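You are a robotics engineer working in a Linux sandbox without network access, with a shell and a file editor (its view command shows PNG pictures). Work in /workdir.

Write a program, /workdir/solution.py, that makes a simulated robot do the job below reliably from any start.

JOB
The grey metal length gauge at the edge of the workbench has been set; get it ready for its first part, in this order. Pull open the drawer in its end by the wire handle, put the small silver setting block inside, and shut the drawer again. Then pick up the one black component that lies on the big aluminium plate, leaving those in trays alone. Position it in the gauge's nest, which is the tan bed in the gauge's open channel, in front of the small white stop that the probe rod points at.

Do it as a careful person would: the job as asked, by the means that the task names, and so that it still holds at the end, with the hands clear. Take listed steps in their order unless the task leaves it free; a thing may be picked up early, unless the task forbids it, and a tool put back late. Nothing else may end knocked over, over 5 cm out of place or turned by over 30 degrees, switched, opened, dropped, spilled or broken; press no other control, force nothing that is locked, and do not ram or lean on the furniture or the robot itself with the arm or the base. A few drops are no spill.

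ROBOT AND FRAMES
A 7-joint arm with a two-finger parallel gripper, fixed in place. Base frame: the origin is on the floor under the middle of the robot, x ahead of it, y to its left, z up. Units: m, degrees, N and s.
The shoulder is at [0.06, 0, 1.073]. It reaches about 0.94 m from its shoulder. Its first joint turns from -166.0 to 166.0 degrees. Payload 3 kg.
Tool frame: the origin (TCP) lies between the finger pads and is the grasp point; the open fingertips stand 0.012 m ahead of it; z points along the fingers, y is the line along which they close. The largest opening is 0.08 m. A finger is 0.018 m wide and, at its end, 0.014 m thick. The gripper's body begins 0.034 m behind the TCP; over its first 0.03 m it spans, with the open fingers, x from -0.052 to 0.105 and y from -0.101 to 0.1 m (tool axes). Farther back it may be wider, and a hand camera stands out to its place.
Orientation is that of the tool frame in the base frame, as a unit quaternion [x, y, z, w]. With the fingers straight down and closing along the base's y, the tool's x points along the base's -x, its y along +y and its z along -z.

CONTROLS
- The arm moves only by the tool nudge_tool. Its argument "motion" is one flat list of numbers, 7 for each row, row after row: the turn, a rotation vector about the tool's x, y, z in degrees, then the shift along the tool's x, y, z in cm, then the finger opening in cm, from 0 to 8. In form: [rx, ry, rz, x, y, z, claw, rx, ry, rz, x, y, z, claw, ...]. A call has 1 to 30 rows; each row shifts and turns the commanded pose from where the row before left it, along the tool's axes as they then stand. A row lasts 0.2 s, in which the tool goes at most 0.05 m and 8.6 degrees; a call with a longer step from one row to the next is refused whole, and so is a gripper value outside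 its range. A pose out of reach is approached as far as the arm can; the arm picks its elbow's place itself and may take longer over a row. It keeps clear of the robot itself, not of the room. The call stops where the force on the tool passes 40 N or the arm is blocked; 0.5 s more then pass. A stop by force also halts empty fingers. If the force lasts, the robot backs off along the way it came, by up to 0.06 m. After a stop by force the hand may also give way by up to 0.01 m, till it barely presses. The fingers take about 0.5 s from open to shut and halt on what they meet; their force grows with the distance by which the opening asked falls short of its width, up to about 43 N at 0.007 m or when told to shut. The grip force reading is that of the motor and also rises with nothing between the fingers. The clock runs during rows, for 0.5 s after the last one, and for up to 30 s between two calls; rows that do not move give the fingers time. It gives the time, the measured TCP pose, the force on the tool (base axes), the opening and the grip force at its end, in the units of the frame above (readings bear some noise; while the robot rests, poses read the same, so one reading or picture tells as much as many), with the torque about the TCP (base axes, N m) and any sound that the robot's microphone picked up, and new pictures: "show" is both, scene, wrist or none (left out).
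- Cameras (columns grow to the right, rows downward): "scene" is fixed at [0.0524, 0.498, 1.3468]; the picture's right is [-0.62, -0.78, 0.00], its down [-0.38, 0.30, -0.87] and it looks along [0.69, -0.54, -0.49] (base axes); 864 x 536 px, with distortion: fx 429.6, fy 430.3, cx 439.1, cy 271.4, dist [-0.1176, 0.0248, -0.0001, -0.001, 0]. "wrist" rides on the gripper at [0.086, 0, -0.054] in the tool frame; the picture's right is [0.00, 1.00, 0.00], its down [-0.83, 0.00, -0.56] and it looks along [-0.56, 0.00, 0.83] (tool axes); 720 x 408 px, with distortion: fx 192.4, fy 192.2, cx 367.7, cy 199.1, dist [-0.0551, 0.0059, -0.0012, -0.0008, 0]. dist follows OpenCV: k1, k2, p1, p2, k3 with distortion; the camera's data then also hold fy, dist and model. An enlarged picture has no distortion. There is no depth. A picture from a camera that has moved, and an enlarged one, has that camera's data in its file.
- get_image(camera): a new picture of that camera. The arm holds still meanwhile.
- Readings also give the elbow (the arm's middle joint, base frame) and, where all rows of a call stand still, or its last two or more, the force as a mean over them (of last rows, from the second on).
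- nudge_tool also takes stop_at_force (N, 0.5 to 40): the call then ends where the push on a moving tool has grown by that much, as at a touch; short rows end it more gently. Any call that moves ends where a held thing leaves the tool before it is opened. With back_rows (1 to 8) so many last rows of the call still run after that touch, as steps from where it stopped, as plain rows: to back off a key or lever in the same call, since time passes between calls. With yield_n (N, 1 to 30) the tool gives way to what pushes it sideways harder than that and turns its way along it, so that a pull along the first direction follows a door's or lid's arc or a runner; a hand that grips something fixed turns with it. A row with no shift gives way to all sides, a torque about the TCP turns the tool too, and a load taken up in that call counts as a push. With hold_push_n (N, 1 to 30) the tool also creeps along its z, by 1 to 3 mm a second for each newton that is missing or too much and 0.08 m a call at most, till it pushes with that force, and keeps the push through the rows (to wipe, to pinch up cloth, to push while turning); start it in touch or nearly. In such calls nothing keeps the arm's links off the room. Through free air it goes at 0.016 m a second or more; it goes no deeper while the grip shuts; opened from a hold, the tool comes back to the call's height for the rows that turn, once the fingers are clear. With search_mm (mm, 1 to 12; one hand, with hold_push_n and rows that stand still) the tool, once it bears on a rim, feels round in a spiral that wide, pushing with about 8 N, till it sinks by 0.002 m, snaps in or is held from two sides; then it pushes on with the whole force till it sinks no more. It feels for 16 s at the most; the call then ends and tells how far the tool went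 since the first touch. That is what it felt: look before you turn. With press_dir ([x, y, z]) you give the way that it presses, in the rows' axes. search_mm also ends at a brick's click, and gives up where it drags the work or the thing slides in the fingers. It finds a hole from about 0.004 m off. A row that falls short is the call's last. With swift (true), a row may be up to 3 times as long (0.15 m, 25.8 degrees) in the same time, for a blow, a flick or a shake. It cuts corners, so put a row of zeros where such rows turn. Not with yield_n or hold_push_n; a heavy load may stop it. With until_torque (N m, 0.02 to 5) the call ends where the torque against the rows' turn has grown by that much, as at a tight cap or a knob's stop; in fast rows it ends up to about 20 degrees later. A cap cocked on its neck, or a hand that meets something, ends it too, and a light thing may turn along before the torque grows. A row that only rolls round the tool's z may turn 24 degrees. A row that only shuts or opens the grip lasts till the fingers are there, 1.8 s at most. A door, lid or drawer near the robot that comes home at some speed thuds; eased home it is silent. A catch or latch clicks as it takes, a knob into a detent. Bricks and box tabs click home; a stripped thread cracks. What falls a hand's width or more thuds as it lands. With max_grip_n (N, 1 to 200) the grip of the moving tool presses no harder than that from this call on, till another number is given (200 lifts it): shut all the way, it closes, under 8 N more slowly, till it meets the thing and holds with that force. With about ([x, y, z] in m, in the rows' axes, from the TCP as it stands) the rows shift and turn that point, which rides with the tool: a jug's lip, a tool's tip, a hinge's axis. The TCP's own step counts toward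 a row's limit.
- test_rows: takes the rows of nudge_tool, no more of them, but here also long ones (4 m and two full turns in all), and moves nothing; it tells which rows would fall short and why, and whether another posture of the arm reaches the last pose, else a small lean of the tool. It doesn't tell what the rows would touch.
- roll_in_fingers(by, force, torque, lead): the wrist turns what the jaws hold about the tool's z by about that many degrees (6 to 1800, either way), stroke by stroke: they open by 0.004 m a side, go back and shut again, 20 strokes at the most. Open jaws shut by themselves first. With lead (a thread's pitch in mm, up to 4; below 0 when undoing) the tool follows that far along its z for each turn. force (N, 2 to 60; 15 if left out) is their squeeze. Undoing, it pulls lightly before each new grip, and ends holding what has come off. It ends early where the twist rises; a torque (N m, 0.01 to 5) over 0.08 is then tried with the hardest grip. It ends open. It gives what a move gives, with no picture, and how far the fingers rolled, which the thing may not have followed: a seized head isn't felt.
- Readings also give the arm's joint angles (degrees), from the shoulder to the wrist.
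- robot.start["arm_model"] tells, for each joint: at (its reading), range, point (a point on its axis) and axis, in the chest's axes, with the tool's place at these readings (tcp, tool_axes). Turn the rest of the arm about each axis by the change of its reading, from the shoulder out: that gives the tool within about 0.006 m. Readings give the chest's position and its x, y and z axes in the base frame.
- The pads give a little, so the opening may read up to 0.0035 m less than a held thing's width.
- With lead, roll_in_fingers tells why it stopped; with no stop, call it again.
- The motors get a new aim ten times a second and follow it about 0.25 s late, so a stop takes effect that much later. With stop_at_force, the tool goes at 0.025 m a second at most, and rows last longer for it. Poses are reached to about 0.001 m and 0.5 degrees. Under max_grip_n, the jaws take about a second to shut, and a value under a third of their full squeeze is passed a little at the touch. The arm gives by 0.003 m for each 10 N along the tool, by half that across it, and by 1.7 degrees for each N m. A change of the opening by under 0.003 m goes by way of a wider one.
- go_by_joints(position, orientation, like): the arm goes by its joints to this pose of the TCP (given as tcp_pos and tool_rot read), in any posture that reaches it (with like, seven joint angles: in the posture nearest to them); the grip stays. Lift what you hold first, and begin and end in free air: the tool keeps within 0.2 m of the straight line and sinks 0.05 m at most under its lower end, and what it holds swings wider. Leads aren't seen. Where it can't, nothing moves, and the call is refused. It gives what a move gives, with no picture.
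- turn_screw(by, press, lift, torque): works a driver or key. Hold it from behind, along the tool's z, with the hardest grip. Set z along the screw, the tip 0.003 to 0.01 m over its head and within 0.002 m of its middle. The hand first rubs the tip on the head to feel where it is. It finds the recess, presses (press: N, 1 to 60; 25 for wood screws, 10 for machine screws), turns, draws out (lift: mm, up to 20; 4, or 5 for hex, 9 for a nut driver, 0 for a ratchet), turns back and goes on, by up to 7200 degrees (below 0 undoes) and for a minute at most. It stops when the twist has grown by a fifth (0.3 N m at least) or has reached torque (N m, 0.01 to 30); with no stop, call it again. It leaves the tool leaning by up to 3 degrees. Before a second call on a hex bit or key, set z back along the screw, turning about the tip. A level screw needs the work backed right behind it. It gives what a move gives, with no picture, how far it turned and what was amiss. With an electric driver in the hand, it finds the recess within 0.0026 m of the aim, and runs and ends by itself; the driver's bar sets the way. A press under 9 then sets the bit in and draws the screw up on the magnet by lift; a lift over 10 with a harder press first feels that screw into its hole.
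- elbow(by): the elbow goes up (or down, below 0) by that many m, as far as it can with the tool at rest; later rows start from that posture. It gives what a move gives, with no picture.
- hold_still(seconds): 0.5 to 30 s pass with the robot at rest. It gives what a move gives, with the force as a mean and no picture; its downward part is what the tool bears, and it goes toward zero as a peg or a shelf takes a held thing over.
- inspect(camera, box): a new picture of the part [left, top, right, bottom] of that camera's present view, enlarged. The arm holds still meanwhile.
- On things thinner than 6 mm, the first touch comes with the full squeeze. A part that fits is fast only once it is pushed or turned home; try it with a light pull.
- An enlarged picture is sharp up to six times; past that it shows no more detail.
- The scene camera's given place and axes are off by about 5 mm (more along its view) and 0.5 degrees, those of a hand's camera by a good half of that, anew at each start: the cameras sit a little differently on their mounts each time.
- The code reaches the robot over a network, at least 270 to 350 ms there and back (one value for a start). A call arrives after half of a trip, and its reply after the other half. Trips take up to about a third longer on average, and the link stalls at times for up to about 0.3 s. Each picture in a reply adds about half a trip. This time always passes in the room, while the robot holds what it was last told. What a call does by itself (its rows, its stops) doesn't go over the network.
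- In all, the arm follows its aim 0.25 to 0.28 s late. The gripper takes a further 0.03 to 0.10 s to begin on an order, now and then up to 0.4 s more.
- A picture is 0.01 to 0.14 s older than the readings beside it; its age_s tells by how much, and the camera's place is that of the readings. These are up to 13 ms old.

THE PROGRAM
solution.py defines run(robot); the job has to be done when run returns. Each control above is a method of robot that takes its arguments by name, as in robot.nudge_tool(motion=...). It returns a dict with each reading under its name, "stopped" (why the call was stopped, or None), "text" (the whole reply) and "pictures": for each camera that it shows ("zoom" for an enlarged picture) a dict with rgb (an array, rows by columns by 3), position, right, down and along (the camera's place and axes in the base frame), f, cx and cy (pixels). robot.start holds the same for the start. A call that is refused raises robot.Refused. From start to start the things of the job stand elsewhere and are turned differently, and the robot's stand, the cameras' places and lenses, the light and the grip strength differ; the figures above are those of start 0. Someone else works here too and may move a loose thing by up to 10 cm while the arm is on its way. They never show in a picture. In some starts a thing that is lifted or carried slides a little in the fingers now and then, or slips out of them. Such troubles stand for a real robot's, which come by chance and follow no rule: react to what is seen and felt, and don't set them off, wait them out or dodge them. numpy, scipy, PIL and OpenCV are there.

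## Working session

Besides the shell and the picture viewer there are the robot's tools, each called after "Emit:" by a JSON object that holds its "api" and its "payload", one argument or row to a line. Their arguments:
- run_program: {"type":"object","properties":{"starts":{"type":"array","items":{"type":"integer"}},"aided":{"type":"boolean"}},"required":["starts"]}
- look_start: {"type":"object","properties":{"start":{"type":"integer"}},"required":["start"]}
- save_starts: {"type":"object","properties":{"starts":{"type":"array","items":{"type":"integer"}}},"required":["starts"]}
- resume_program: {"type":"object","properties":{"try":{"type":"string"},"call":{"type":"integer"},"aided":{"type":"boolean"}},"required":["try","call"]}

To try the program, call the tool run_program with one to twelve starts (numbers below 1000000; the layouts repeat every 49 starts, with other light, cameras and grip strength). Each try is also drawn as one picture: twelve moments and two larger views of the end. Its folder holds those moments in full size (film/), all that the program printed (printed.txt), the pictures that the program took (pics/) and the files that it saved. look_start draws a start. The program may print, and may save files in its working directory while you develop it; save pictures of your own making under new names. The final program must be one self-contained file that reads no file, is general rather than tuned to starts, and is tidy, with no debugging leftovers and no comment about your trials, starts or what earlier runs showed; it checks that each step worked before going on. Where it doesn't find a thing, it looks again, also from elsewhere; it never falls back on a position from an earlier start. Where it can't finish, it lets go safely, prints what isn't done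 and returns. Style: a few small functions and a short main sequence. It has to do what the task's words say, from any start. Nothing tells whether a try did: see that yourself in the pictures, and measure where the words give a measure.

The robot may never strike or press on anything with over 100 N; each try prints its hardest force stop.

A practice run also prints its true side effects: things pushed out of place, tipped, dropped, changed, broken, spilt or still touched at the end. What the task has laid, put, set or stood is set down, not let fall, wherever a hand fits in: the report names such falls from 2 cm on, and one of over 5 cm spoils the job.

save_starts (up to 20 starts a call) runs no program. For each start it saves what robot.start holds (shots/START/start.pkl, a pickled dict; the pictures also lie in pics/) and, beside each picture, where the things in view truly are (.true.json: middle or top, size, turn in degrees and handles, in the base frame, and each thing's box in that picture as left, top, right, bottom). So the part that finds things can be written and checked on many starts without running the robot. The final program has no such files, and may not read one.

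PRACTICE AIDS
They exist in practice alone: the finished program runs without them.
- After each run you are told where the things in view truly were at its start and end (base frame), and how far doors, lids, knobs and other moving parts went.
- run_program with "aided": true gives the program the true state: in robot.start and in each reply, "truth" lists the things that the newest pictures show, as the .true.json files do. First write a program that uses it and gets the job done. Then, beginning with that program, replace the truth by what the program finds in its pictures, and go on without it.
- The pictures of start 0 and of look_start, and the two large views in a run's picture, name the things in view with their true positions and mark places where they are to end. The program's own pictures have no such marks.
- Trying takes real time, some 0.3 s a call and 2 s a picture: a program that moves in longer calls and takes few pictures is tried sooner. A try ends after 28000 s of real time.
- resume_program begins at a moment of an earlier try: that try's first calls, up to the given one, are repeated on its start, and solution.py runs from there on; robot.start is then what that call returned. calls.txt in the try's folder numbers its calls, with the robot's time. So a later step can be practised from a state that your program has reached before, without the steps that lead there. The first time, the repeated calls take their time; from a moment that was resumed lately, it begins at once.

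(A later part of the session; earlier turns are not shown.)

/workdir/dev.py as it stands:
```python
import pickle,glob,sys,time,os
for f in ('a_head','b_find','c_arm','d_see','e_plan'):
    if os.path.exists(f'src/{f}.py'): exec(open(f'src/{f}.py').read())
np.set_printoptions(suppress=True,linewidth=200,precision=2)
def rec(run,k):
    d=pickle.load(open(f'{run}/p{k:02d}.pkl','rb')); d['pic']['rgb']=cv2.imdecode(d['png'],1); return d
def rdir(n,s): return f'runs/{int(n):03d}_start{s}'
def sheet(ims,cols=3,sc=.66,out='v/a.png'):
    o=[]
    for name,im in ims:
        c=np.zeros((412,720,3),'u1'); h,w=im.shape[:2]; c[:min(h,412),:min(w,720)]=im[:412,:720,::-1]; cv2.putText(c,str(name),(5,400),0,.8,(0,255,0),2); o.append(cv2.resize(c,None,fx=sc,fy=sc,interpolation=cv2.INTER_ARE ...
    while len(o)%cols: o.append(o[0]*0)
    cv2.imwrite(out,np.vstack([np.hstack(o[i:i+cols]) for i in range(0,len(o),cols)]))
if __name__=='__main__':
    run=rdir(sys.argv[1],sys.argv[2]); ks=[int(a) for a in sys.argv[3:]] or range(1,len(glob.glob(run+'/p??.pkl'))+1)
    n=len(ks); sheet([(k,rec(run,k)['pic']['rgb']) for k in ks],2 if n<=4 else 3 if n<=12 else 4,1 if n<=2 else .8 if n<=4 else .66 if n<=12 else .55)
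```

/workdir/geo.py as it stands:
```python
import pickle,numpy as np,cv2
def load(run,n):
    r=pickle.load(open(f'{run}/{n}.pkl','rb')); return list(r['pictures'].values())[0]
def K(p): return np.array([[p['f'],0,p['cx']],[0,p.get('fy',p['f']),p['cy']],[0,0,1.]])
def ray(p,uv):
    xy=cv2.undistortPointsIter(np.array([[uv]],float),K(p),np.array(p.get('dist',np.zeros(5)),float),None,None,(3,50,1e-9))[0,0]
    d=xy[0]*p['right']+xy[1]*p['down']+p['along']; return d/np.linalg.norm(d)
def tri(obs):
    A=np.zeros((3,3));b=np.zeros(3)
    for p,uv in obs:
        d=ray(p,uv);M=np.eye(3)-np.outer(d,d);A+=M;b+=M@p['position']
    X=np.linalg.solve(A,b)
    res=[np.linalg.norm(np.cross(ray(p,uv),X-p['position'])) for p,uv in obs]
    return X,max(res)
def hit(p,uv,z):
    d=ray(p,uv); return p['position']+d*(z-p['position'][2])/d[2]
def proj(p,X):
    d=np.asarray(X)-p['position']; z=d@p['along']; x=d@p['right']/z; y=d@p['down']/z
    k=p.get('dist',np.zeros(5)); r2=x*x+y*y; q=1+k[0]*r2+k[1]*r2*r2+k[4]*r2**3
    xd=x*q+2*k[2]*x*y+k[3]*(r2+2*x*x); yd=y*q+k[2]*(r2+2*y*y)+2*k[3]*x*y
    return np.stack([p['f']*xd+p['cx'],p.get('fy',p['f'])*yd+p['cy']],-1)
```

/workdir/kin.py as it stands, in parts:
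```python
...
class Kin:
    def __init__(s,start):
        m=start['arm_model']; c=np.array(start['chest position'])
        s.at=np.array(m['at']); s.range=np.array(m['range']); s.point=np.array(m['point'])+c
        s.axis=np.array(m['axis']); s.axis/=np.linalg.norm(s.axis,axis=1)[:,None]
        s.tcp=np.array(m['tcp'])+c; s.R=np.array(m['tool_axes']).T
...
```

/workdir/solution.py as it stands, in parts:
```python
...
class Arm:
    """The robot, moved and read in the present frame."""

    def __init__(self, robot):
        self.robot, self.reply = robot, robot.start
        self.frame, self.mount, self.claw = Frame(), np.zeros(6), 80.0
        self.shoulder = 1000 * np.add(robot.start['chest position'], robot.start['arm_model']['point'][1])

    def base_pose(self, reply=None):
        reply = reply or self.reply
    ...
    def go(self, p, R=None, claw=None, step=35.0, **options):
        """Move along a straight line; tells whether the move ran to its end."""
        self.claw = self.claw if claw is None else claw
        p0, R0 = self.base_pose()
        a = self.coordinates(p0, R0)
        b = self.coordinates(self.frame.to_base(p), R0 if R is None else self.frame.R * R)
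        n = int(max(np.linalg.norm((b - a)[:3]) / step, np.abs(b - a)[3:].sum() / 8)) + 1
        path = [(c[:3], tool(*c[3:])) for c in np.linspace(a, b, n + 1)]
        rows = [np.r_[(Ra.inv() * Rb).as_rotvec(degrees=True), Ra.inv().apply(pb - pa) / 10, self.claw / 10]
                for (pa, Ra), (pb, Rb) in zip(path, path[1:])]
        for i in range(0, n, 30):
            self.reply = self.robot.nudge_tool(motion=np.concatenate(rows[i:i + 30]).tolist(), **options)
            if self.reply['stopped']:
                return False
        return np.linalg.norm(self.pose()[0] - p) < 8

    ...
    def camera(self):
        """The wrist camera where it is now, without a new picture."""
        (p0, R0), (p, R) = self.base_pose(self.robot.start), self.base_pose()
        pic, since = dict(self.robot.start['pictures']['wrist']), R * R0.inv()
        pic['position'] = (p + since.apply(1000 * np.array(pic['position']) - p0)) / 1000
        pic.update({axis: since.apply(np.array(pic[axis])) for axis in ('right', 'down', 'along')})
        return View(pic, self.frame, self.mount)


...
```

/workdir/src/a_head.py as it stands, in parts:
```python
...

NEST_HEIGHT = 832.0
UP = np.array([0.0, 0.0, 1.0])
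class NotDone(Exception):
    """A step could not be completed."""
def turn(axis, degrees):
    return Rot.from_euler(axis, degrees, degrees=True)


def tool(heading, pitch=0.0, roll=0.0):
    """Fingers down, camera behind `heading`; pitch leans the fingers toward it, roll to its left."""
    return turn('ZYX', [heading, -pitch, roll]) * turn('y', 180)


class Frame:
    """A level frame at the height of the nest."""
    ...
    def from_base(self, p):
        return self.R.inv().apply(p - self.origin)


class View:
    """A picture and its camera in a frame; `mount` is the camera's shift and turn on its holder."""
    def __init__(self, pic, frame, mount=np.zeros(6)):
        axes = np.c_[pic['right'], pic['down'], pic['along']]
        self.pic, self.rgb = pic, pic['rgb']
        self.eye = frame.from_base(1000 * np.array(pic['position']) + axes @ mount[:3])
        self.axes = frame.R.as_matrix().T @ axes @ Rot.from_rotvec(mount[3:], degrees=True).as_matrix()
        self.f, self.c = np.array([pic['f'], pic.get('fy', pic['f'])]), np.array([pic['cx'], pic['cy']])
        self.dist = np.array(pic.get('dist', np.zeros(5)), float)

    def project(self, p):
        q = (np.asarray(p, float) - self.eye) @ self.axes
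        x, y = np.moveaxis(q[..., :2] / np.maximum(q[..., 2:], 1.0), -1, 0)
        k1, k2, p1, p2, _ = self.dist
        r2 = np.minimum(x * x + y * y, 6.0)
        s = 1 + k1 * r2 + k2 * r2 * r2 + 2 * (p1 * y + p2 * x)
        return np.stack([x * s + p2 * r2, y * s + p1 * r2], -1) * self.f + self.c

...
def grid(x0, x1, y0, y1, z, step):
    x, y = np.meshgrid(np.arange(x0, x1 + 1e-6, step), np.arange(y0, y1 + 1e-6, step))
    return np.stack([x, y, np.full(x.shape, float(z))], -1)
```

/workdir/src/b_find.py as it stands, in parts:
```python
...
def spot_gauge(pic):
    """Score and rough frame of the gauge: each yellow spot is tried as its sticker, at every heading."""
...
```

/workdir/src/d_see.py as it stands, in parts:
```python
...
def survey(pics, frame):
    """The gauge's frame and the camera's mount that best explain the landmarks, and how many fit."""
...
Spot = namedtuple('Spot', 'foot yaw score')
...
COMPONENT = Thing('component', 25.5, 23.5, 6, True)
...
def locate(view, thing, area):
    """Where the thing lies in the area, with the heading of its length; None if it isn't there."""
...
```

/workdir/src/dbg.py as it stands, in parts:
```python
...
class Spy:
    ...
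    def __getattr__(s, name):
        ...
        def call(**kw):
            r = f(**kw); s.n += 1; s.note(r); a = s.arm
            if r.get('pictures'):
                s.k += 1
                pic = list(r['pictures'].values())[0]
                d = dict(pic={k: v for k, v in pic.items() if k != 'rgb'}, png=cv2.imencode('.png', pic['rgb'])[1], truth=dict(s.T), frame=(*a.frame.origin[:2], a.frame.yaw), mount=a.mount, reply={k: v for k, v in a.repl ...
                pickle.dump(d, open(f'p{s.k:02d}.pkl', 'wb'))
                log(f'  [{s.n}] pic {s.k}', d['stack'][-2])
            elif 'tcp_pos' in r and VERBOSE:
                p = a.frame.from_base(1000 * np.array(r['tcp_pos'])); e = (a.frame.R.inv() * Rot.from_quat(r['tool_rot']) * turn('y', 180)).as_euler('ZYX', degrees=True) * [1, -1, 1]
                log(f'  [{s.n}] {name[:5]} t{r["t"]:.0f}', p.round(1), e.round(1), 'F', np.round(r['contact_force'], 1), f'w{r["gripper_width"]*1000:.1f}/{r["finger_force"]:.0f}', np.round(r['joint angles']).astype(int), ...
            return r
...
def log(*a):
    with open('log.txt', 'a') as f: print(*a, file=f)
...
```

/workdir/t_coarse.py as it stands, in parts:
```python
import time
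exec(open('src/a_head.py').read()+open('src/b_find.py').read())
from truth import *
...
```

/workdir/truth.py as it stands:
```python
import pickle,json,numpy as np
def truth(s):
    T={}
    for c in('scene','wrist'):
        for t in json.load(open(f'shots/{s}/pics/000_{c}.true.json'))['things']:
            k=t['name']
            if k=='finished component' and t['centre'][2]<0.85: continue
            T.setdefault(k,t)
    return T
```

```bash
cd /workdir && python3 - <<'EOF'
from dev import *
R=tool(-90,0,40)*turn('y',30); print((R*turn('y',180)).as_euler('ZYX',degrees=True)*[1,-1,1], R.as_matrix().T)
s=open('src/a_head.py').read()
s=s.replace('''def tool(heading, pitch=0.0, roll=0.0):
    """Fingers down, camera behind `heading`; pitch leans the fingers toward it, roll to its left."""
    return turn('ZYX', [heading, -pitch, roll]) * turn('y', 180)
''','''def tool(pose):
    """Orientation of a pose [x, y, z, heading, pitch, roll].  The fingers point down with the camera
    behind them; pitch leans them toward the heading, roll to the left of it."""
    return turn('ZYX', pose[3:] * [1, -1, 1]) * turn('y', 180)


def moved(pose, shift):
    return pose + np.r_[shift, 0, 0, 0]


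def backed(pose, distance):
    return moved(pose, tool(pose).apply([0, 0, -distance]))


def raised(pose, z):
    return moved(pose, (z - pose[2]) * UP)
''')
open('src/a_head.py','w').write(s)
EOF
cat > src/c_arm.py <<'EOF'

class Arm:
    """The robot, moved and read in the present frame."""

    def __init__(self, robot):
        self.robot, self.reply = robot, robot.start
        self.frame, self.mount, self.claw = Frame(), np.zeros(6), 80.0

    def shoulder(self):
        start = self.robot.start
        return self.frame.from_base(1000 * np.add(start['chest position'], start['arm_model']['point'][1]))

    def bearing(self, p):
        x, y, _ = p[:3] - self.shoulder()
        return np.degrees(np.arctan2(y, x))

    def unwound(self, pose):
        """The pose with its heading counted within the range of the last joint."""
        low = self.bearing(pose) - 135
        return np.r_[pose[:3], low + (pose[3] - low) % 360, pose[4:]]

    def pose(self):
        R = self.frame.R.inv() * Rot.from_quat(self.reply['tool_rot']) * turn('y', 180)
        p = self.frame.from_base(1000 * np.array(self.reply['tcp_pos']))
        return self.unwound(np.r_[p, R.as_euler('ZYX', degrees=True) * [1, -1, 1]])

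    def width(self):
        return 1000 * self.reply['gripper_width']

    def go(self, pose, claw=None, step=35.0, **options):
        """Move along a straight line; tells whether the move ran to its end."""
        self.claw = self.claw if claw is None else claw
        start, end = self.pose(), self.unwound(np.array(pose, float))
        n = int(max(np.linalg.norm((end - start)[:3]) / step, np.abs(end - start)[3:].sum() / 8)) + 1
        path = np.linspace(start, end, n + 1)
        rows = [np.r_[(tool(a).inv() * tool(b)).as_rotvec(degrees=True), tool(a).inv().apply((b - a)[:3]) / 10,
                      self.claw / 10] for a, b in zip(path, path[1:])]
        for i in range(0, n, 30):
            self.reply = self.robot.nudge_tool(motion=np.concatenate(rows[i:i + 30]).tolist(), **options)
            if self.reply['stopped']:
                return False
        return np.linalg.norm((self.pose() - end)[:3]) < 8

    def travel(self, *poses, **options):
        for pose in poses:
            if not self.go(pose, **options):
                raise NotDone(f'the arm did not get through ({self.reply["stopped"] or "out of reach"})')

    def touch(self, pose, force=3):
        """Creep toward a pose; tells whether something was met on the way."""
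        self.go(pose, step=2, stop_at_force=force)
        return bool(self.reply['stopped'])

    def fingers(self, claw, force=200):
        self.claw = claw
        self.reply = self.robot.nudge_tool(motion=[0, 0, 0, 0, 0, 0, claw / 10] * 3, max_grip_n=force)

    def rise(self):
        if self.pose()[2] < CLEAR - 10:
            self.go(raised(self.pose(), CLEAR))

    def camera(self):
        """The wrist camera where it is now, without a new picture."""
        start = self.robot.start
        pic = dict(start['pictures']['wrist'])
        since = Rot.from_quat(self.reply['tool_rot']) * Rot.from_quat(start['tool_rot']).inv()
        pic['position'] = self.reply['tcp_pos'] + since.apply(np.subtract(pic['position'], start['tcp_pos']))
        pic.update({axis: since.apply(np.array(pic[axis])) for axis in ('right', 'down', 'along')})
        return View(pic, self.frame, self.mount)

    def look(self, area=None, rim=22):
        """A wrist picture; with an area (x0, x1, y0, y1, level), enlarged round it."""
        if area is None:
            return View(self.robot.get_image(camera='wrist')['pictures']['wrist'], self.frame, self.mount)
        camera, (x0, x1, y0, y1, level) = self.camera(), area
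        size = np.array(camera.rgb.shape[1::-1])
        uv = np.clip(camera.project(list(product((x0 - rim, x1 + rim), (y0 - rim, y1 + rim), (level, level + 9)))), 0, size)
        half = size * np.clip((np.ptp(uv, axis=0) / size).max(), 1 / 6, 1) / 2
        centre = np.clip((uv.min(0) + uv.max(0)) / 2, half, size - half)
        box = np.r_[centre - half, centre + half].round().astype(int).tolist()
        return View(self.robot.inspect(camera='wrist', box=box)['pictures']['zoom'], self.frame, self.mount)

EOF
sed -i 's/^NEST_HEIGHT = 832.0/NEST_HEIGHT = 832.0\nCLEAR = 165.0  # from this height up the hand is clear of everything on the bench/' src/a_head.py
cat > src/e_plan.py <<'EOF'

# What stands round the work, as boxes x0, x1, y0, y1, top.
OBSTACLES = np.array([
    (-278, -75, -55, 104, 1), (-82, -76, -52, 92, 7),                   # cover and its rod
    (-39, -24, -20, 20, 8), (29, 111, -12, 12, 7), (-67, 55, 45, 68, 21),  # stop, probe, bar in the channel
    (-29, 66, 70, 77, 48), (-34, 61, -56, -43, 34),                     # black walls
    (59, 113, -56, -50, 66), (59, 113, 83, 90, 66), (111, 200, -56, 90, 71),  # grey walls and tower
    (-40, 147, -365, -67, 33), (58, 66, -77, -69, 38),                  # plate and its screw
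    (-28, 70, -345, -305, 44), (-130, -10, -420, -305, 135), (-10, 200, -380, -322, 68),  # nipper, hose
    (-180, -95, -400, -280, 108), (-225, -45, -300, -57, 15)])          # bristles, trays
# Points on the hand's body, wrist and camera, in the tool's frame.
BODY = np.array([(s * x, y, z) for y in np.linspace(-101, 101, 35) for s in (1, -1)
                 for x, z in ((5, -34), (16, -34), (23, -55), (31, -100))]
                + [(55 * np.cos(a), 55 * np.sin(a), -125) for a in np.arange(16) * np.pi / 8]
                + [(x, y, z) for y in (-16, -8, 0, 8, 16) for x, z in ((70, -62), (85, -53), (100, -44), (107, -55))])
UPPER_ARM, FOREARM, WRIST_BACK, WRIST_ASIDE = 326.6, 392.8, 207.0, 88.0
Grasp = namedtuple('Grasp', 'quarter twist pitch roll shift')


def clearance(points, boxes):
    p = points[:, None]
    return np.max([boxes[:, 0] - p[..., 0], p[..., 0] - boxes[:, 1], boxes[:, 2] - p[..., 1],
                   p[..., 1] - boxes[:, 3], p[..., 2] - boxes[:, 4]], 0).min()


def fits(arm, pose, claw, level):
    """Whether the arm reaches a pose at ease, and the hand over that level touches nothing else."""
    R, shoulder = tool(pose), arm.shoulder()
    last_joint = np.radians(np.arange(-200, 111, 5))
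    wrists = pose[:3] - R.apply(np.c_[-WRIST_ASIDE * np.cos(last_joint), WRIST_ASIDE * np.sin(last_joint),
                                      np.full(len(last_joint), WRIST_BACK)])
    spans = np.linalg.norm(wrists - shoulder, axis=1)
    nearest, span = spans.argmin(), spans.min()
    if span > UPPER_ARM + FOREARM - 3 or nearest in (0, len(spans) - 1):
        return False
    line = (wrists[nearest] - shoulder) / span
    sag = np.arccos((span ** 2 + FOREARM ** 2 - UPPER_ARM ** 2) / (2 * span * FOREARM))
    above = UP - line * line[2]
    forearm = np.cos(sag) * line - np.sin(sag) * above / np.linalg.norm(above)
    if forearm @ R.apply(UP) > np.cos(np.radians(15)):
        return False
    fingers = [(x, s * (claw / 2 + y), z) for s in (1, -1) for x in (-9, 0, 9)
               for y, z in ((0, 12), (7, 12), (14, 12), (15, -6), (21, -15), (26, -24))]
    body = np.r_[pose[:3] + R.apply(BODY), wrists[nearest] + grid(-30, 30, -30, 30, -55, 30).reshape(-1, 3)]
    return min(clearance(body, OBSTACLES),
               clearance(pose[:3] + R.apply(fingers), OBSTACLES[OBSTACLES[:, 4] > level + 1])) > 2.5


def way_fits(arm, poses, claw, level):
    poses = [arm.unwound(pose) for pose in poses]
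    return (all(fits(arm, pose, claw, level) for pose in poses) and
            all(fits(arm, pose, claw, level) for a, b in zip(poses, poses[1:]) for pose in np.linspace(a, b, 9)[1:-1]))


def hold_pose(spot, grasp):
    """The pose in which the fingertips stand on the ground on both sides of a thing."""
    heading = spot.yaw + 90 * grasp.quarter + grasp.twist
    pose = np.r_[spot.foot, heading, grasp.pitch, grasp.roll]
    lean = np.radians(grasp.pitch)
    ahead = (9 * np.clip(grasp.pitch / 35, -1, 1) * np.cos(lean) - 12 * np.sin(lean)
             - grasp.shift * np.sign(grasp.pitch))
    height = 12 * np.cos(lean) + 9 * abs(np.sin(lean)) + 25 * abs(np.sin(np.radians(grasp.roll)))
    return moved(pose, turn('z', heading).apply([ahead, 0, height]))


def opening(thing, grasp):
    return (thing.length if grasp.quarter % 2 else thing.width) + 12 + abs(grasp.twist) * .3


def way_in(pose):
    """From a clear height by way of the place for a close look down to a pose."""
    return [raised(backed(pose, 55), CLEAR), backed(pose, 55), moved(pose, 12 * UP), pose]


def grasps(arm, thing, spot, quarters=range(4), lean=50):
    """The ways to grip a thing that fit, the plainest first."""
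    def cost(g):
        swing = abs(arm.unwound(hold_pose(spot, g))[3] - arm.bearing(spot.foot))
        return abs(g.pitch) + 4 * abs(g.roll) + 4 * abs(g.twist) + 3 * g.shift + 6 * (g.quarter % 2) + swing / 20

    ways = product(quarters, (0, -8, 8, -16, 16, -24, 24), range(-lean, lean + 1, 5), (0, -4, 4), (0, 6))
    for grasp in sorted((Grasp(*way) for way in ways), key=cost):
        if way_fits(arm, way_in(hold_pose(spot, grasp))[::-1], opening(thing, grasp), spot.foot[2]):
            yield grasp

EOF
cat > t_plan.py <<'EOF'
from dev import *
from truth import truth
class Rb: pass
def setup(s):
    T=truth(s); r=Rb(); r.start=pickle.load(open(f'shots/{s}/start.pkl','rb')); a=Arm(r)
    ax=T['gauge drawer']['axis']; yaw=np.degrees(np.arctan2(-ax[1],-ax[0])); a.frame=Frame(*np.array(T['gauge nest']['top'][:2])*1000,yaw)
    sp={}
    for k,z,o in(('setting block',1,0),('finished component',33,90)):
        if k in T:
            c=a.frame.from_base(1000*np.array(T[k]['centre'])); sp[k]=Spot(np.r_[c[:2],z],T[k]['yaw']-yaw+o,1)
    return a,sp
if __name__=='__main__':
  for s in range(49):
    a,sp=setup(s); t=time.time(); c=sp.get('finished component')
    if c is None: print(s,'no truth'); continue
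    g=next(grasps(a,COMPONENT,c),None); b=next(grasps(a,BLOCK,sp['setting block']),None) if 'setting block' in sp else 0
    print(s,c.foot[:2].round(),round(np.hypot(*(c.foot-a.shoulder())[:2])),g and tuple(g),g and round(a.bearing(c.foot)-a.unwound(hold_pose(c,g))[3]),b and tuple(b),f'{time.time()-t:.1f}')
EOF
python3 t_plan.py
```

```text
[-69.64 -22.52  44.1 ] [[-0.32  0.87  0.38]
 [ 0.77  0.    0.64]
 [ 0.56  0.5  -0.66]]
0 [  64. -116.] 840 (3, 0, 15, 0, 0) 10 (0, 0, 0, 0, 0) 0.4
1 [  24. -211.] 889 (3, 8, -50, -4, 0) -126 (0, 0, 0, 0, 0) 0.9
2 [   6. -170.] 853 (1, 0, 20, 0, 0) -32 (0, 0, 0, 0, 0) 0.4
3 [  62. -215.] 900 (1, 0, -50, 0, 0) -139 (2, 0, 0, 0, 0) 0.5
4 [ -16. -203.] 825 (1, 0, 10, 0, 0) -11 (1, 0, 0, 0, 0) 0.4
5 [  93. -107.] 908 None None (0, 0, 0, 0, 0) 1.3
6 [  35. -209.] 839 (0, 0, 15, 0, 0) -15 (2, 0, 0, 0, 0) 0.5
7 [  -8. -227.] 863 (0, 8, -45, 0, 0) -121 (2, 0, 0, 0, 0) 0.7
8 [ -10. -143.] 799 (2, 0, 5, 0, 0) -72 (0, 0, 0, 0, 0) 0.5
9 [   3. -112.] 796 (2, 0, 5, 0, 0) 48 (2, 0, 0, 0, 0) 0.5
10 [  88. -132.] 894 (0, 8, 30, 4, 6) 23 (0, 0, 0, 0, 0) 0.8
11 [ -8. -94.] 732 (0, 0, 0, 0, 0) 18 (2, 0, 0, 0, 0) 0.4
12 [ 99. -88.] 917 None None (0, 0, 0, 0, 0) 1.3
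13 [  71. -249.] 841 (0, 0, -35, 0, 0) -161 (0, 0, 0, 0, 0) 0.5
14 [   8. -250.] 855 (3, -24, 25, -4, 0) 29 (2, 0, 0, 0, 0) 1.2
15 [ 94. -98.] 886 None None (2, 0, 0, 0, 0) 1.4
16 [  27. -260.] 809 (2, 0, 5, 0, 0) -33 (2, 0, 0, 0, 0) 0.5
17 [   6. -240.] 861 (0, 0, -40, 0, 0) -123 (2, 0, 0, 0, 0) 0.5
18 [  88. -276.] 811 (2, 0, 10, -4, 0) 33 (0, 0, 0, 0, 0) 0.5
19 [ -13. -134.] 807 (0, 0, 5, 0, 0) 32 (0, 0, 0, 0, 0) 0.4
20 [  96. -203.] 886 (2, 0, -35, 0, 0) -152 (0, 0, 0, 0, 0) 0.5
21 [  -9. -122.] 873 (0, 0, 25, 0, 0) -8 (0, 0, 0, 0, 0) 0.5
22 [  90. -249.] 902 (3, -8, -40, 4, 0) -176 (0, 0, 0, 0, 0) 0.8
23 [  75. -211.] 833 (0, 0, 15, 0, 0) 51 (2, 0, 0, 0, 0) 0.5
24 [  71. -185.] 805 (1, 0, 5, 0, 0) -2 (0, 0, 0, 0, 0) 0.5
25 [ 111. -139.] 863 (1, 0, 25, 0, 0) -30 (0, 0, 0, 0, 0) 0.5
26 [  52. -255.] 763 (1, 0, 0, 0, 0) 103 (2, 0, 0, 0, 0) 0.5
27 [  49. -126.] 856 (0, 0, 20, 0, 0) -21 (1, 0, 0, 0, 0) 0.5
28 [  85. -200.] 839 (2, 0, 20, 0, 0) -53 (0, 0, 0, 0, 0) 0.5
29 [  -7. -194.] 885 (3, 0, 35, -4, 0) -39 (3, 0, 0, 0, 0) 0.5
30 [ 136. -117.] 841 (0, 0, 15, 0, 0) -20 (0, 0, 0, 0, 0) 0.5
31 [   1. -205.] 841 (3, 0, 20, 0, 0) 43 (2, 0, 0, 0, 0) 0.5
32 [ 129. -234.] 866 (3, 0, 25, 0, 0) 34 (2, 0, 0, 0, 0) 0.5
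33 [  80. -229.] 857 (1, 0, 20, 0, 0) -13 (2, 0, 0, 0, 0) 0.5
34 [  42. -196.] 810 (2, 0, 5, 0, 0) -13 (2, 0, 0, 0, 0) 0.4
35 [  -5. -179.] 722 (2, 0, 0, 0, 0) 73 (0, 0, 0, 0, 0) 0.4
36 [  -4. -175.] 848 (2, 0, 15, 0, 0) -26 (0, 0, 0, 0, 0) 0.4
37 [ 118. -158.] 872 (0, 0, 25, 0, 0) -17 (2, 0, 0, 0, 0) 0.4
38 [  26. -245.] 849 (0, 0, 20, 0, 0) 28 (0, 0, 0, 0, 0) 0.4
39 [ 103. -183.] 887 (2, 0, 30, 0, 0) -13 (0, 0, 0, 0, 0) 0.5
40 [  99. -281.] 846 (0, 0, 15, 0, 0) -2 (0, 0, 0, 0, 0) 0.4
41 [ -14. -177.] 891 (2, 0, 30, 0, 0) 4 (0, 0, 0, 0, 0) 0.4
42 [  36. -114.] 864 (3, 0, 25, 0, 0) -32 (0, 0, 0, 0, 0) 0.4
43 [  35. -146.] 834 (2, 0, 15, 0, 0) 41 (2, 0, 0, 0, 0) 0.5
44 [  95. -172.] 631 (0, 0, 0, 0, 0) -86 (0, 0, 0, 0, 0) 0.4
45 [  46. -181.] 831 (0, 0, 10, 0, 0) 24 (0, 0, 0, 0, 0) 0.4
46 [  -6. -102.] 808 (3, 0, 5, 0, 0) -23 (1, 0, 0, 0, 0) 0.4
47 [  42. -107.] 861 (1, 0, 25, 0, 0) -30 (0, 0, 0, 0, 0) 0.4
48 [ 118. -132.] 876 (1, 0, 30, 0, 0) -27 (0, 0, -5, 0, 0) 0.5
```

```bash
cd /workdir && cat > t_drag.py <<'EOF'
from t_plan import *
def margins(arm,pose,claw,level):
    R, shoulder = tool(pose), arm.shoulder()
    lj = np.radians(np.arange(-205, 116, 5))
    wrists = pose[:3] - R.apply(np.c_[-WRIST_ASIDE * np.cos(lj), WRIST_ASIDE * np.sin(lj), np.full(len(lj), WRIST_BACK)])
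    spans = np.linalg.norm(wrists - shoulder, axis=1); k=spans.argmin()
    fingers = [(x, s * (claw / 2 + y), z) for s in (1, -1) for x in (-9, 0, 9) for y, z in ((0, 12), (7, 12), (14, 12), (15, -6), (21, -15), (26, -24))]
    if spans[k]>722: return 719.4-spans[k],-99,0
    body = np.r_[pose[:3] + R.apply(BODY), wrists[k] + grid(-30, 30, -30, 30, -55, 30).reshape(-1, 3)]
    return 719.4-spans[k],min(clearance(body, OBSTACLES),clearance(pose[:3] + R.apply(fingers), OBSTACLES[OBSTACLES[:, 4] > level + 1])),np.degrees(lj[k])
if __name__=='__main__':
  for s in (5,12,15,14,7,1,3,10,22):
    a,sp=setup(s); c=sp['finished component']; az=a.bearing(c.foot); out=[]
    for h,p,r in product(range(-180,180,10),range(-60,61,5),range(-20,21,5)):
        pose=np.r_[0,0,0,h,p,r]; tips=tool(pose).apply([(x,y,12) for x in(-9,9) for y in(-14,14)]); low=tips[tips[:,2]<tips[:,2].min()+.01].mean(0)
        pose[:3]=0; pose=moved(pose.astype(float),c.foot+[0,0,6]-turn('z',az).apply([7,0,0])-low)
        m=margins(a,pose,0,33); out.append((min(m[0],m[1]),h,p,r,*m))
    out=np.array(out); out=out[np.argsort(-out[:,0])]
    print(s,c.foot,'yaw',round(c.yaw)%180,'az',round(az)); print(out[:3]); print(out[out[:,3]==0][:2])
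EOF
python3 t_drag.py
```

```text
5 [  92.63 -106.77   33.  ] yaw 52 az -21
[[  13.95 -180.    -55.    -10.     24.06   13.95  115.  ]
 [  13.39 -170.    -50.     -5.     15.93   13.39  115.  ]
 [  13.06 -170.    -60.      0.     23.62   13.06  115.  ]]
[[  13.06 -170.    -60.      0.     23.62   13.06  115.  ]
 [  13.03 -170.    -50.      0.     13.66   13.03  115.  ]]
12 [ 98.99 -87.68  33.  ] yaw 44 az -28
[[   6.61 -170.    -60.      0.      7.03    6.61  110.  ]
 [   5.46 -170.    -60.      5.      5.46    6.32  110.  ]
 [   4.98 -160.    -55.     15.      5.6     4.98  110.  ]]
[[   6.61 -170.    -60.      0.      7.03    6.61  110.  ]
 [   3.36 -170.    -55.      0.      3.36    6.17  115.  ]]
15 [ 94. -98.  33.] yaw 76 az -26
[[  14.35 -150.    -55.     10.     15.42   14.35  100.  ]
 [  14.01 -160.    -60.      5.     24.4    14.01  105.  ]
 [  13.87 -150.    -60.     10.     17.39   13.87   95.  ]]
[[  12.57 -160.    -50.      0.     17.34   12.57  110.  ]
 [  12.11 -160.    -45.      0.     12.11   13.4   115.  ]]
14 [   8. -250.   33.] yaw 57 az -28
[[  28.7   100.    -50.      0.     37.     28.7  -105.  ]
 [  26.88  100.    -50.     -5.     37.94   26.88 -105.  ]
 [  26.65  100.    -55.      0.     40.49   26.65 -100.  ]]
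[[  28.7   100.    -50.      0.     37.     28.7  -105.  ]
 [  26.65  100.    -55.      0.     40.49   26.65 -100.  ]]
7 [  -8. -227.   33.] yaw 62 az -51
[[  35.95   90.    -40.      0.     37.75   35.95 -125.  ]
 [  33.89  100.    -40.      0.     47.64   33.89 -140.  ]
 [  33.58  100.    -45.      0.     54.97   33.58 -135.  ]]
[[  35.95   90.    -40.      0.     37.75   35.95 -125.  ]
 [  33.89  100.    -40.      0.     47.64   33.89 -140.  ]]
1 [  24.04 -210.72   33.  ] yaw 0 az -28
[[  29.48  140.    -40.     -5.     31.94   29.48 -165.  ]
 [  28.46  130.    -45.     -5.     34.18   28.46 -150.  ]
 [  28.14  120.    -50.      0.     33.59   28.14 -125.  ]]
[[  28.14  120.    -50.      0.     33.59   28.14 -125.  ]
 [  27.66  120.    -45.      0.     27.66   33.58 -130.  ]]
3 [  62. -215.   33.] yaw 5 az -44
[[  29.1   130.    -45.      0.     29.1    33.58 -170.  ]
 [  28.14  130.    -50.      0.     33.88   28.14 -165.  ]
 [  28.14  140.    -50.      0.     34.07   28.14 -185.  ]]
[[  29.1   130.    -45.      0.     29.1    33.58 -170.  ]
 [  28.14  130.    -50.      0.     33.88   28.14 -165.  ]]
10 [  88. -132.   33.] yaw 127 az -22
[[  22.2  -170.    -55.     -5.     34.72   22.2   115.  ]
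 [  21.94 -160.    -60.      0.     24.05   21.94  105.  ]
 [  21.2  -160.    -55.     -5.     21.2    22.2   110.  ]]
[[  21.94 -160.    -60.      0.     24.05   21.94  105.  ]
 [  20.53 -160.    -55.      0.     20.53   21.77  110.  ]]
22 [  90. -249.   33.] yaw 64 az -30
[[  26.34  120.    -55.      0.     26.34   26.65 -125.  ]
 [  23.49  120.    -50.      5.     23.49   25.22 -125.  ]
 [  22.94  120.    -60.      0.     29.83   22.94 -115.  ]]
[[  26.34  120.    -55.      0.     26.34   26.65 -125.  ]
 [  22.94  120.    -60.      0.     29.83   22.94 -115.  ]]
```

```bash
cd /workdir && cat > src/f_steps.py <<'EOF'

COVER = (-272, -88, -52, 102, 1)
PLATE = (-35, 145, -298, -72, 33)
HANDLE = np.array([-299.5, 26, -17, -69.6, -22.5, 44.1])  # from aslant, so that a finger fits behind the wire
PULL = 125


def over_cover(heading):
    return np.array([-180, 25, CLEAR, heading, 0, 0])


def find_gauge(arm):
    """Spot the gauge, confirm it from above, then survey it and the camera's mount from three sides."""
    score, frame = max((spot_gauge(pic) for pic in arm.robot.start['pictures'].values()), key=lambda s: s[0])
    for bearing in (0, 0, -45, 45, 90, -90):
        if score > .5:
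            arm.frame = frame
            arm.go(raised(over_cover(-45), 230))
        else:
            arm.frame = Frame(yaw=bearing)
            arm.go([450, 0, 350, 0, 0, 0])
        above = score > .5
        score, frame = spot_gauge(arm.look().pic)
        if above and score > .68:
            arm.frame, pics = frame, []
            arm.reply = arm.robot.elbow(by=.2)
            for heading in (90, 0, -90):
                arm.travel(over_cover(heading))
                pics.append(arm.look(COVER).pic)
            arm.frame, arm.mount, agreeing = survey(pics, frame)
            if agreeing >= 10:
                return
    raise NotDone('the gauge was not found')


def slide_drawer(arm, start, end):
    """Take the wire handle where it is, `start` mm out, and bring it to `end`."""
    grip, goal = (moved(backed(HANDLE, 8), [-out, 0, 0]) for out in (start, end))
    above = np.r_[-270, 25, CLEAR, HANDLE[3:]]
    arm.travel(above, backed(grip, 45), backed(grip, 15), claw=12)
    arm.touch(grip, 6)
    arm.fingers(0)
    held = arm.width()
    arm.go(moved(arm.pose(), [np.clip(start - end, -PULL, start - 8), 0, 0]), step=12, yield_n=4)
    if end == 0:
        arm.touch(moved(arm.pose(), [12, 0, 0]), 6)
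    out = backed(HANDLE, 8)[0] - arm.pose()[0]
    print('handle', held, arm.width(), out)
    arm.fingers(12)
    arm.travel(backed(arm.pose(), 35), above)
    return out

EOF
cat > src/x_test.py <<'EOF'

def run(robot):
    arm = Arm(robot)
    find_gauge(arm)
    out = slide_drawer(arm, 0, PULL)
    arm.go([-300, 20, 100, 0, 0, 0], claw=40); arm.look((-380, -290, -30, 80, -54))
    slide_drawer(arm, out, 0)
    arm.go([-20, -110, CLEAR, -50, 20, 0], claw=80)
    spot = locate(arm.look(PLATE), COMPONENT, PLATE); log(spot)
    az = arm.bearing(spot.foot)
    for h, p, d, rot in ((az, 25, (-50, -30, 0), 40), (az + 180, -45, (30, -50, 0), -30)):
        pose = hold_pose(Spot(spot.foot + 6 * UP, h, 0), Grasp(0, 0, p, 0, 0))
        arm.travel(*way_in(pose)[:3], claw=0)
        log('touch', arm.touch(moved(pose, -4 * UP)), arm.pose() - pose)
        arm.go(arm.pose() + np.r_[d, rot, 0, 0], step=6, hold_push_n=4, press_dir=tool(pose).inv().apply(-UP).tolist())
        arm.go(moved(arm.pose(), 15 * UP)); arm.go(backed(arm.pose(), 45), claw=60)
        x, y, z = spot.foot + d
        new = locate(arm.look((x - 30, x + 30, y - 30, y + 30, 33)), COMPONENT, PLATE); log('drag', new.foot - spot.foot, new.yaw - spot.yaw, new.score); spot = new
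        arm.rise()
EOF
cat > mk.sh <<'EOF'
#!/bin/bash
cd /workdir; cat src/a_head.py src/b_find.py src/c_arm.py src/d_see.py src/e_plan.py src/f_steps.py $@ > solution.py; python3 -c "import solution"
EOF
chmod +x mk.sh; ./mk.sh src/x_test.py src/dbg.py
```

```text
(no output)
```

Emit:
{"api": "run_program", "payload": {
  "starts": [16]
}}

```text
start 16: the program crashed; ended at 36 s after 17 calls; force stops 0; side effects: none; picture: runs/015_start16/film.png
truly, at the start (base frame, m): gauge drawer middle [0.131, 0.504, 0.79], slid to 0.0 (shut 0.0, open 0.15); setting block middle [0.157, 0.568, 0.837], turned -117.0 degrees; gauge drawer tray top [0.131, 0.49, 0.778], turned 90.0 degrees; finished component middle [0.415, 0.727, 0.868], turned -173.0 degrees; gauge nest top [0.155, 0.7, 0.832], turned 90.0 degrees; reset button middle [0.367, 0.266, 0.837], slid to -0.0 (shut 0.0, open 0.004); finished component middle [0.288, 0.502, 0.824], turned 89.0 degrees; gauge button middle [0.367, 0.217, 0.837], slid to -0.0 (shut 0.0, open 0.004); finished component middle [0.246, 0.535, 0.824], turned 90.0 degrees; finished component middle [0.331, 0.502, 0.824], turned 91.0 degrees; finished component middle [0.289, 0.535, 0.824], turned 91.0 degrees; finished component middle [0.246, 0.535, 0.807], turned 90.0 degrees; nip button middle [0.367, 0.167, 0.837], slid to -0.0 (shut 0.0, open 0.004); finished component middle [0.374, 0.503, 0.841], turned 89.0 degrees; finished component middle [0.332, 0.535, 0.824], turned 88.0 degrees; finished component middle [0.289, 0.568, 0.824], turned 89.0 degrees
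truly, at the end (base frame, m): gauge drawer middle [0.131, 0.38, 0.79], slid to 0.1242 (shut 0.0, open 0.15); setting block middle [0.157, 0.568, 0.837], turned -117.0 degrees; gauge drawer tray top [0.131, 0.366, 0.778], turned 90.0 degrees; finished component middle [0.415, 0.727, 0.868], turned -173.0 degrees; gauge nest top [0.155, 0.7, 0.832], turned 90.0 degrees; reset button middle [0.367, 0.266, 0.837], slid to -0.0 (shut 0.0, open 0.004); gauge button middle [0.367, 0.217, 0.837], slid to -0.0 (shut 0.0, open 0.004); nip button middle [0.367, 0.167, 0.837], slid to -0.0 (shut 0.0, open 0.004); finished component middle [0.288, 0.502, 0.824], turned 89.0 degrees; finished component middle [0.246, 0.535, 0.824], turned 90.0 degrees; finished component middle [0.246, 0.535, 0.807], turned 90.0 degrees; finished component middle [0.331, 0.502, 0.824], turned 91.0 degrees; finished component middle [0.289, 0.535, 0.824], turned 91.0 degrees; finished component middle [0.246, 0.568, 0.807], turned 91.0 degrees; finished component middle [0.332, 0.535, 0.824], turned 88.0 degrees; finished component middle [0.374, 0.503, 0.841], turned 89.0 degrees
truly, parts that move: gauge drawer slides from 0 (shut) to 150 (open) mm: 0 at the start, 0 to 126.4 on the way, 124.2 at the end; reset button slides from 0 (shut) to 4 (open) mm: -0 at the start, -0 to -0 on the way, -0 at the end; gauge button slides from 0 (shut) to 4 (open) mm: -0 at the start, -0 to -0 on the way, -0 at the end; nip button slides from 0 (shut) to 4 (open) mm: -0 at the start, -0 to -0 on the way, -0 at the end; bench power switch turns from 0 (shut) to 90 (open) degrees: 90 at the start, 90 to 90 on the way, 90 at the end
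handle 7.4 7.4 125.37545314367611
Traceback (most recent call last):
  File "solution.py", line 515, in run
    _run(Spy(robot))
    ~~~~^^^^^^^^^^^^
  File "solution.py", line 455, in run
    out = slide_drawer(arm, 0, PULL)
  File "solution.py", line 448, in slide_drawer
    arm.travel(backed(arm.pose(), 35), above)
    ~~~~~~~~~~^^^^^^^^^^^^^^^^^^^^^^^^^^^^^^^
  File "solution.py", line 186, in travel
    raise NotDone(f'the arm did not get through ({self.reply["stopped"] or "out of reach"})')
<run_path>.NotDone: the arm did not get through (out of reach)
```

```bash
cd /workdir && cat runs/015_start16/log.txt; tail -3 runs/015_start16/calls.txt | cut -c1-400
```

```text
  [1] nudge t3 [-177.9   25.1  231.1] [-44.8   0.    0. ] F [ 0.2 -0.5  0.1] w80.1/0 [ 78  -3   5 123   0  60  37]  
  [2] pic 1 find_gauge
  [3] elbow t5 [-175.3   22.3  231.8] [-45.  -0.   0.] F [-0.5  0.   0.3] w80.1/0 [ 78  -3   5 123   0  60  37]  
  [4] nudge t9 [-181.5   23.4  163.4] [90.  -0.1  0.1] F [-1.3  0.   0.1] w80.1/0 [ 75   1   7 129   0  50 -97]  
  [5] pic 2 find_gauge
  [6] nudge t13 [-179.5   26.2  164.3] [-0.2  0.2  0.2] F [ 0.5 -0.2 -0.2] w80.1/0 [ 74   1   9 129   0  50  -7]  
  [7] pic 3 find_gauge
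  [8] nudge t17 [-180.8   25.5  165.6] [-90.1   0.1   0. ] F [-1.  -0.4 -0.7] w80.1/0 [ 72   1  11 129   0  50  83]  
  [9] pic 4 find_gauge
  [10] nudge t22 [-269.6   24.2  166. ] [-69.1 -22.5  44.6] F [-0.5  0.5  0.3] w11.8/0 [ 83 -18 -12 156  73  40   1]  
  [11] nudge t24 [-329.3   -1.2   16.9] [-69.8 -22.6  43.9] F [1.1 0.  0.4] w11.8/0 [ 79   4 -16 158  94  45 -34]  
  [12] nudge t25 [-311.7   14.6    0.1] [-69.6 -22.4  43.7] F [ 0.3  0.6 -0.6] w11.8/0 [ 81   8 -14 155 100  45 -36]  
  [13] nudge t27 [-305.    22.2  -12. ] [-69.5 -22.6  44.3] F [0.  0.2 0. ] w11.8/0 [ 81  11 -13 154 103  46 -39]  
  [14] nudge t29 [-304.1   22.   -11.4] [-69.5 -22.7  44.4] F [-1.9 -0.1  2.6] w7.4/45 [ 81  11 -13 154 103  46 -38]  
  [15] nudge t32 [-429.3   21.7  -11.4] [-69.7 -22.7  44.4] F [ 1.9  1.2 -0.5] w7.4/45 [ 73   0 -18 171  96  47 -48]  
  [16] nudge t34 [-428.9   22.7  -11.1] [-69.9 -22.6  44.1] F [0.4 1.3 1.9] w12.8/2 [ 74   0 -17 171  97  47 -47]  
  [17] nudge t35 [-444.     9.     6.6] [-69.8 -22.6  44. ] F [ 0.9 -0.1 -0.4] w12.1/0 [ 47  -6   4 174  88  48 -42]  
15 32.4 s nudge_tool
16 33.9 s nudge_tool
17 35.4 s nudge_tool
```

```bash
cd /workdir && ls runs/015_start16/film; python3 -c "
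from geo import *
import glob
ims=[load('runs/010_start16',n)['rgb'][...,::-1] for n in('e0','e1')]
f=sorted(glob.glob('runs/015_start16/film/*'))
a=cv2.imread(f[-1]); b=cv2.imread(f[-3]); print(a.shape,b.shape)
cv2.imwrite('v/a.png',np.vstack([np.hstack(ims),np.hstack([cv2.resize(x,(720,int(720*x.shape[0]/x.shape[1]))) for x in(a,a)])]))
"
```

```text
00_0s.png
01_5s.png
02_5s.png
03_13s.png
04_13s.png
05_22s.png
06_22s.png
07_27s.png
08_27s.png
09_32s.png
10_32s.png
11_36s.png
(400, 640, 3) (400, 640, 3)
```

View /workdir/runs/015_start16/film.png

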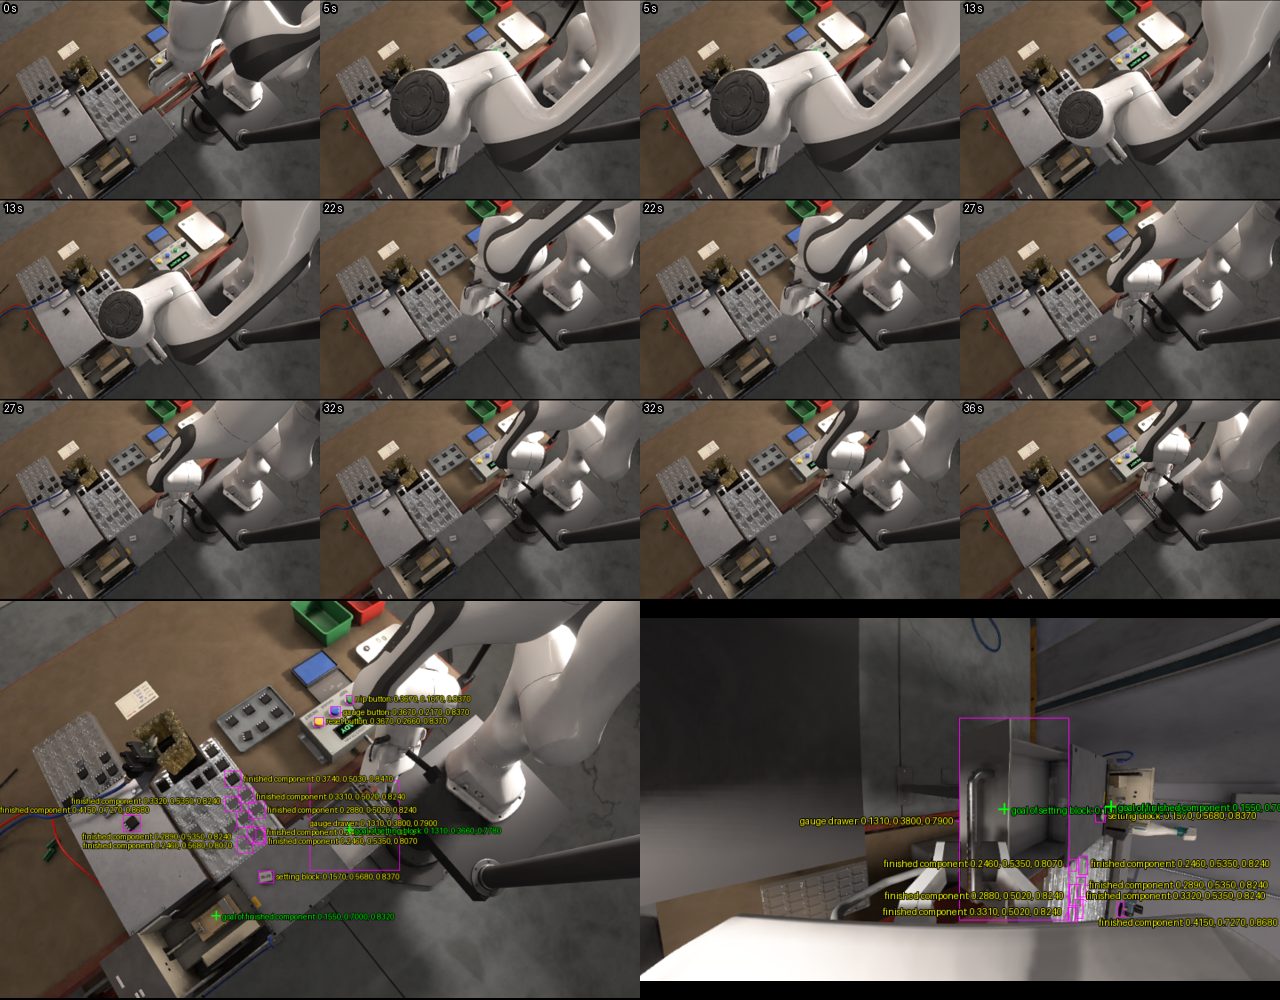

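View /workdir/v/a.png

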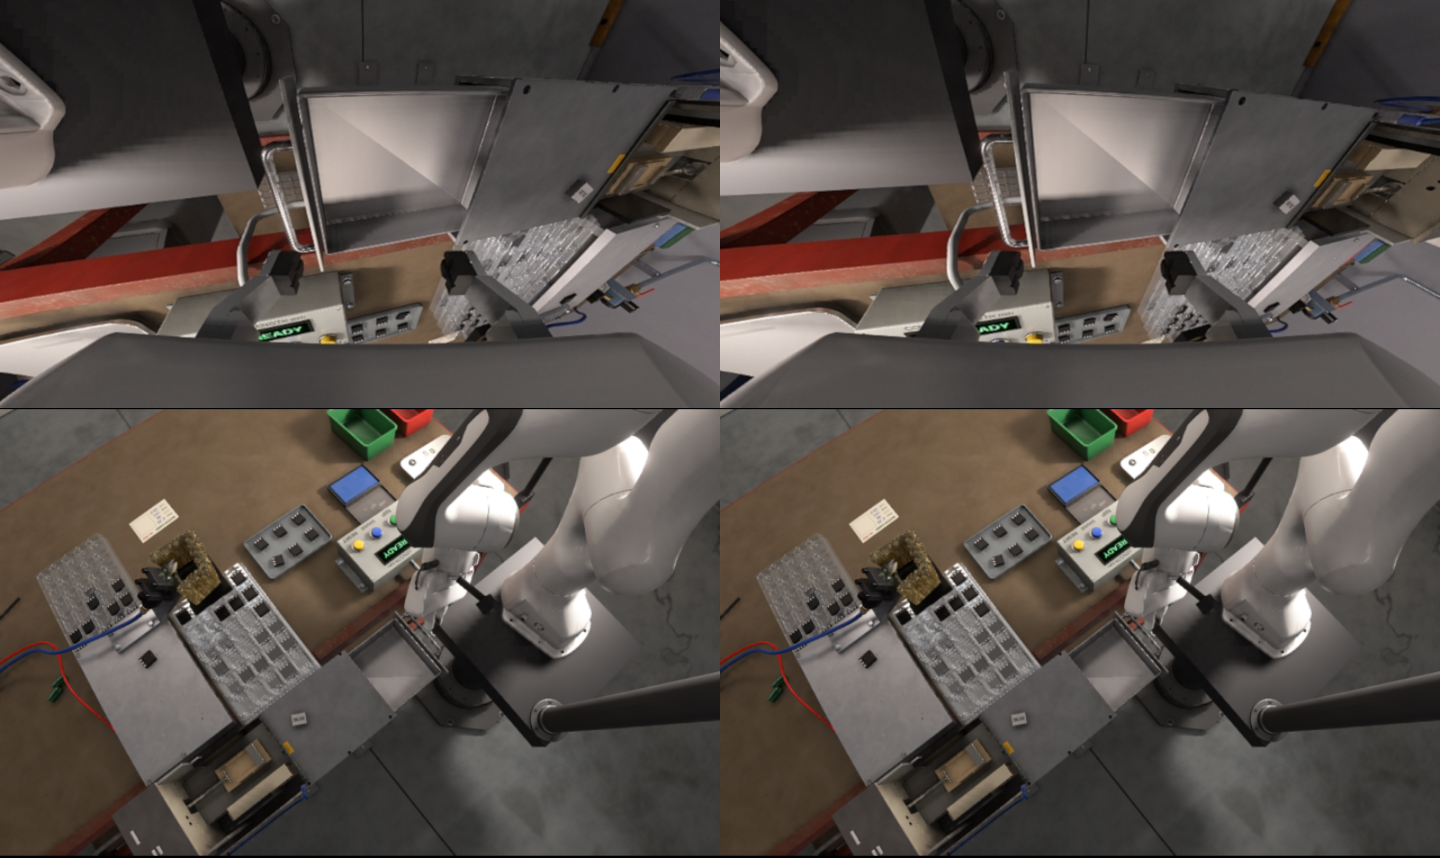

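```bash
cd /workdir && python3 - <<'EOF'
from dev import *
R=tool(np.array([0,0,0,-90,0,40]))*turn('y',36); e=(R*turn('y',180)).as_euler('ZYX',degrees=True)*[1,-1,1]; print(e, np.array([-299.5,30,-17])-8*R.apply(UP))
s=open('src/f_steps.py').read()
i=s.index('def slide_drawer')
s=s[:i]+'''def slide_drawer(arm, start, end):
    """Take the wire handle where it is, `start` mm out, and bring it to `end`."""
    above, off, grip = np.r_[-270, 25, CLEAR, HANDLE[3:]], np.array([-10.3, 0, 12.3]), moved(HANDLE, [-start, 0, 0])
    arm.travel(above, moved(grip, off + [15, 0, 35]), moved(grip, off), claw=12)
    arm.touch(grip, 6)
    arm.fingers(0)
    held = arm.width()
    arm.go(moved(arm.pose(), [start - max(end, 8), 0, 0]), step=12, yield_n=4)
    if end == 0:
        arm.touch(moved(arm.pose(), [12, 0, 0]), 6)
    out = HANDLE[0] - arm.pose()[0]
    print('handle', held, arm.width(), out)
    arm.fingers(12)
    arm.go(moved(arm.pose(), off))
    arm.travel(moved(arm.pose(), [15, 0, 35]), above)
    return out

'''
s=s.replace("[-299.5, 26, -17, -69.6, -22.5, 44.1]","[-303.7, 25, -12, -65, -26.8, 46]").replace("PULL = 125","PULL = 130")
open('src/f_steps.py','w').write(s)
EOF
./mk.sh src/x_test.py src/dbg.py
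```

```text
[-64.97 -26.76  46.05] [-303.66   25.3   -12.04]
```

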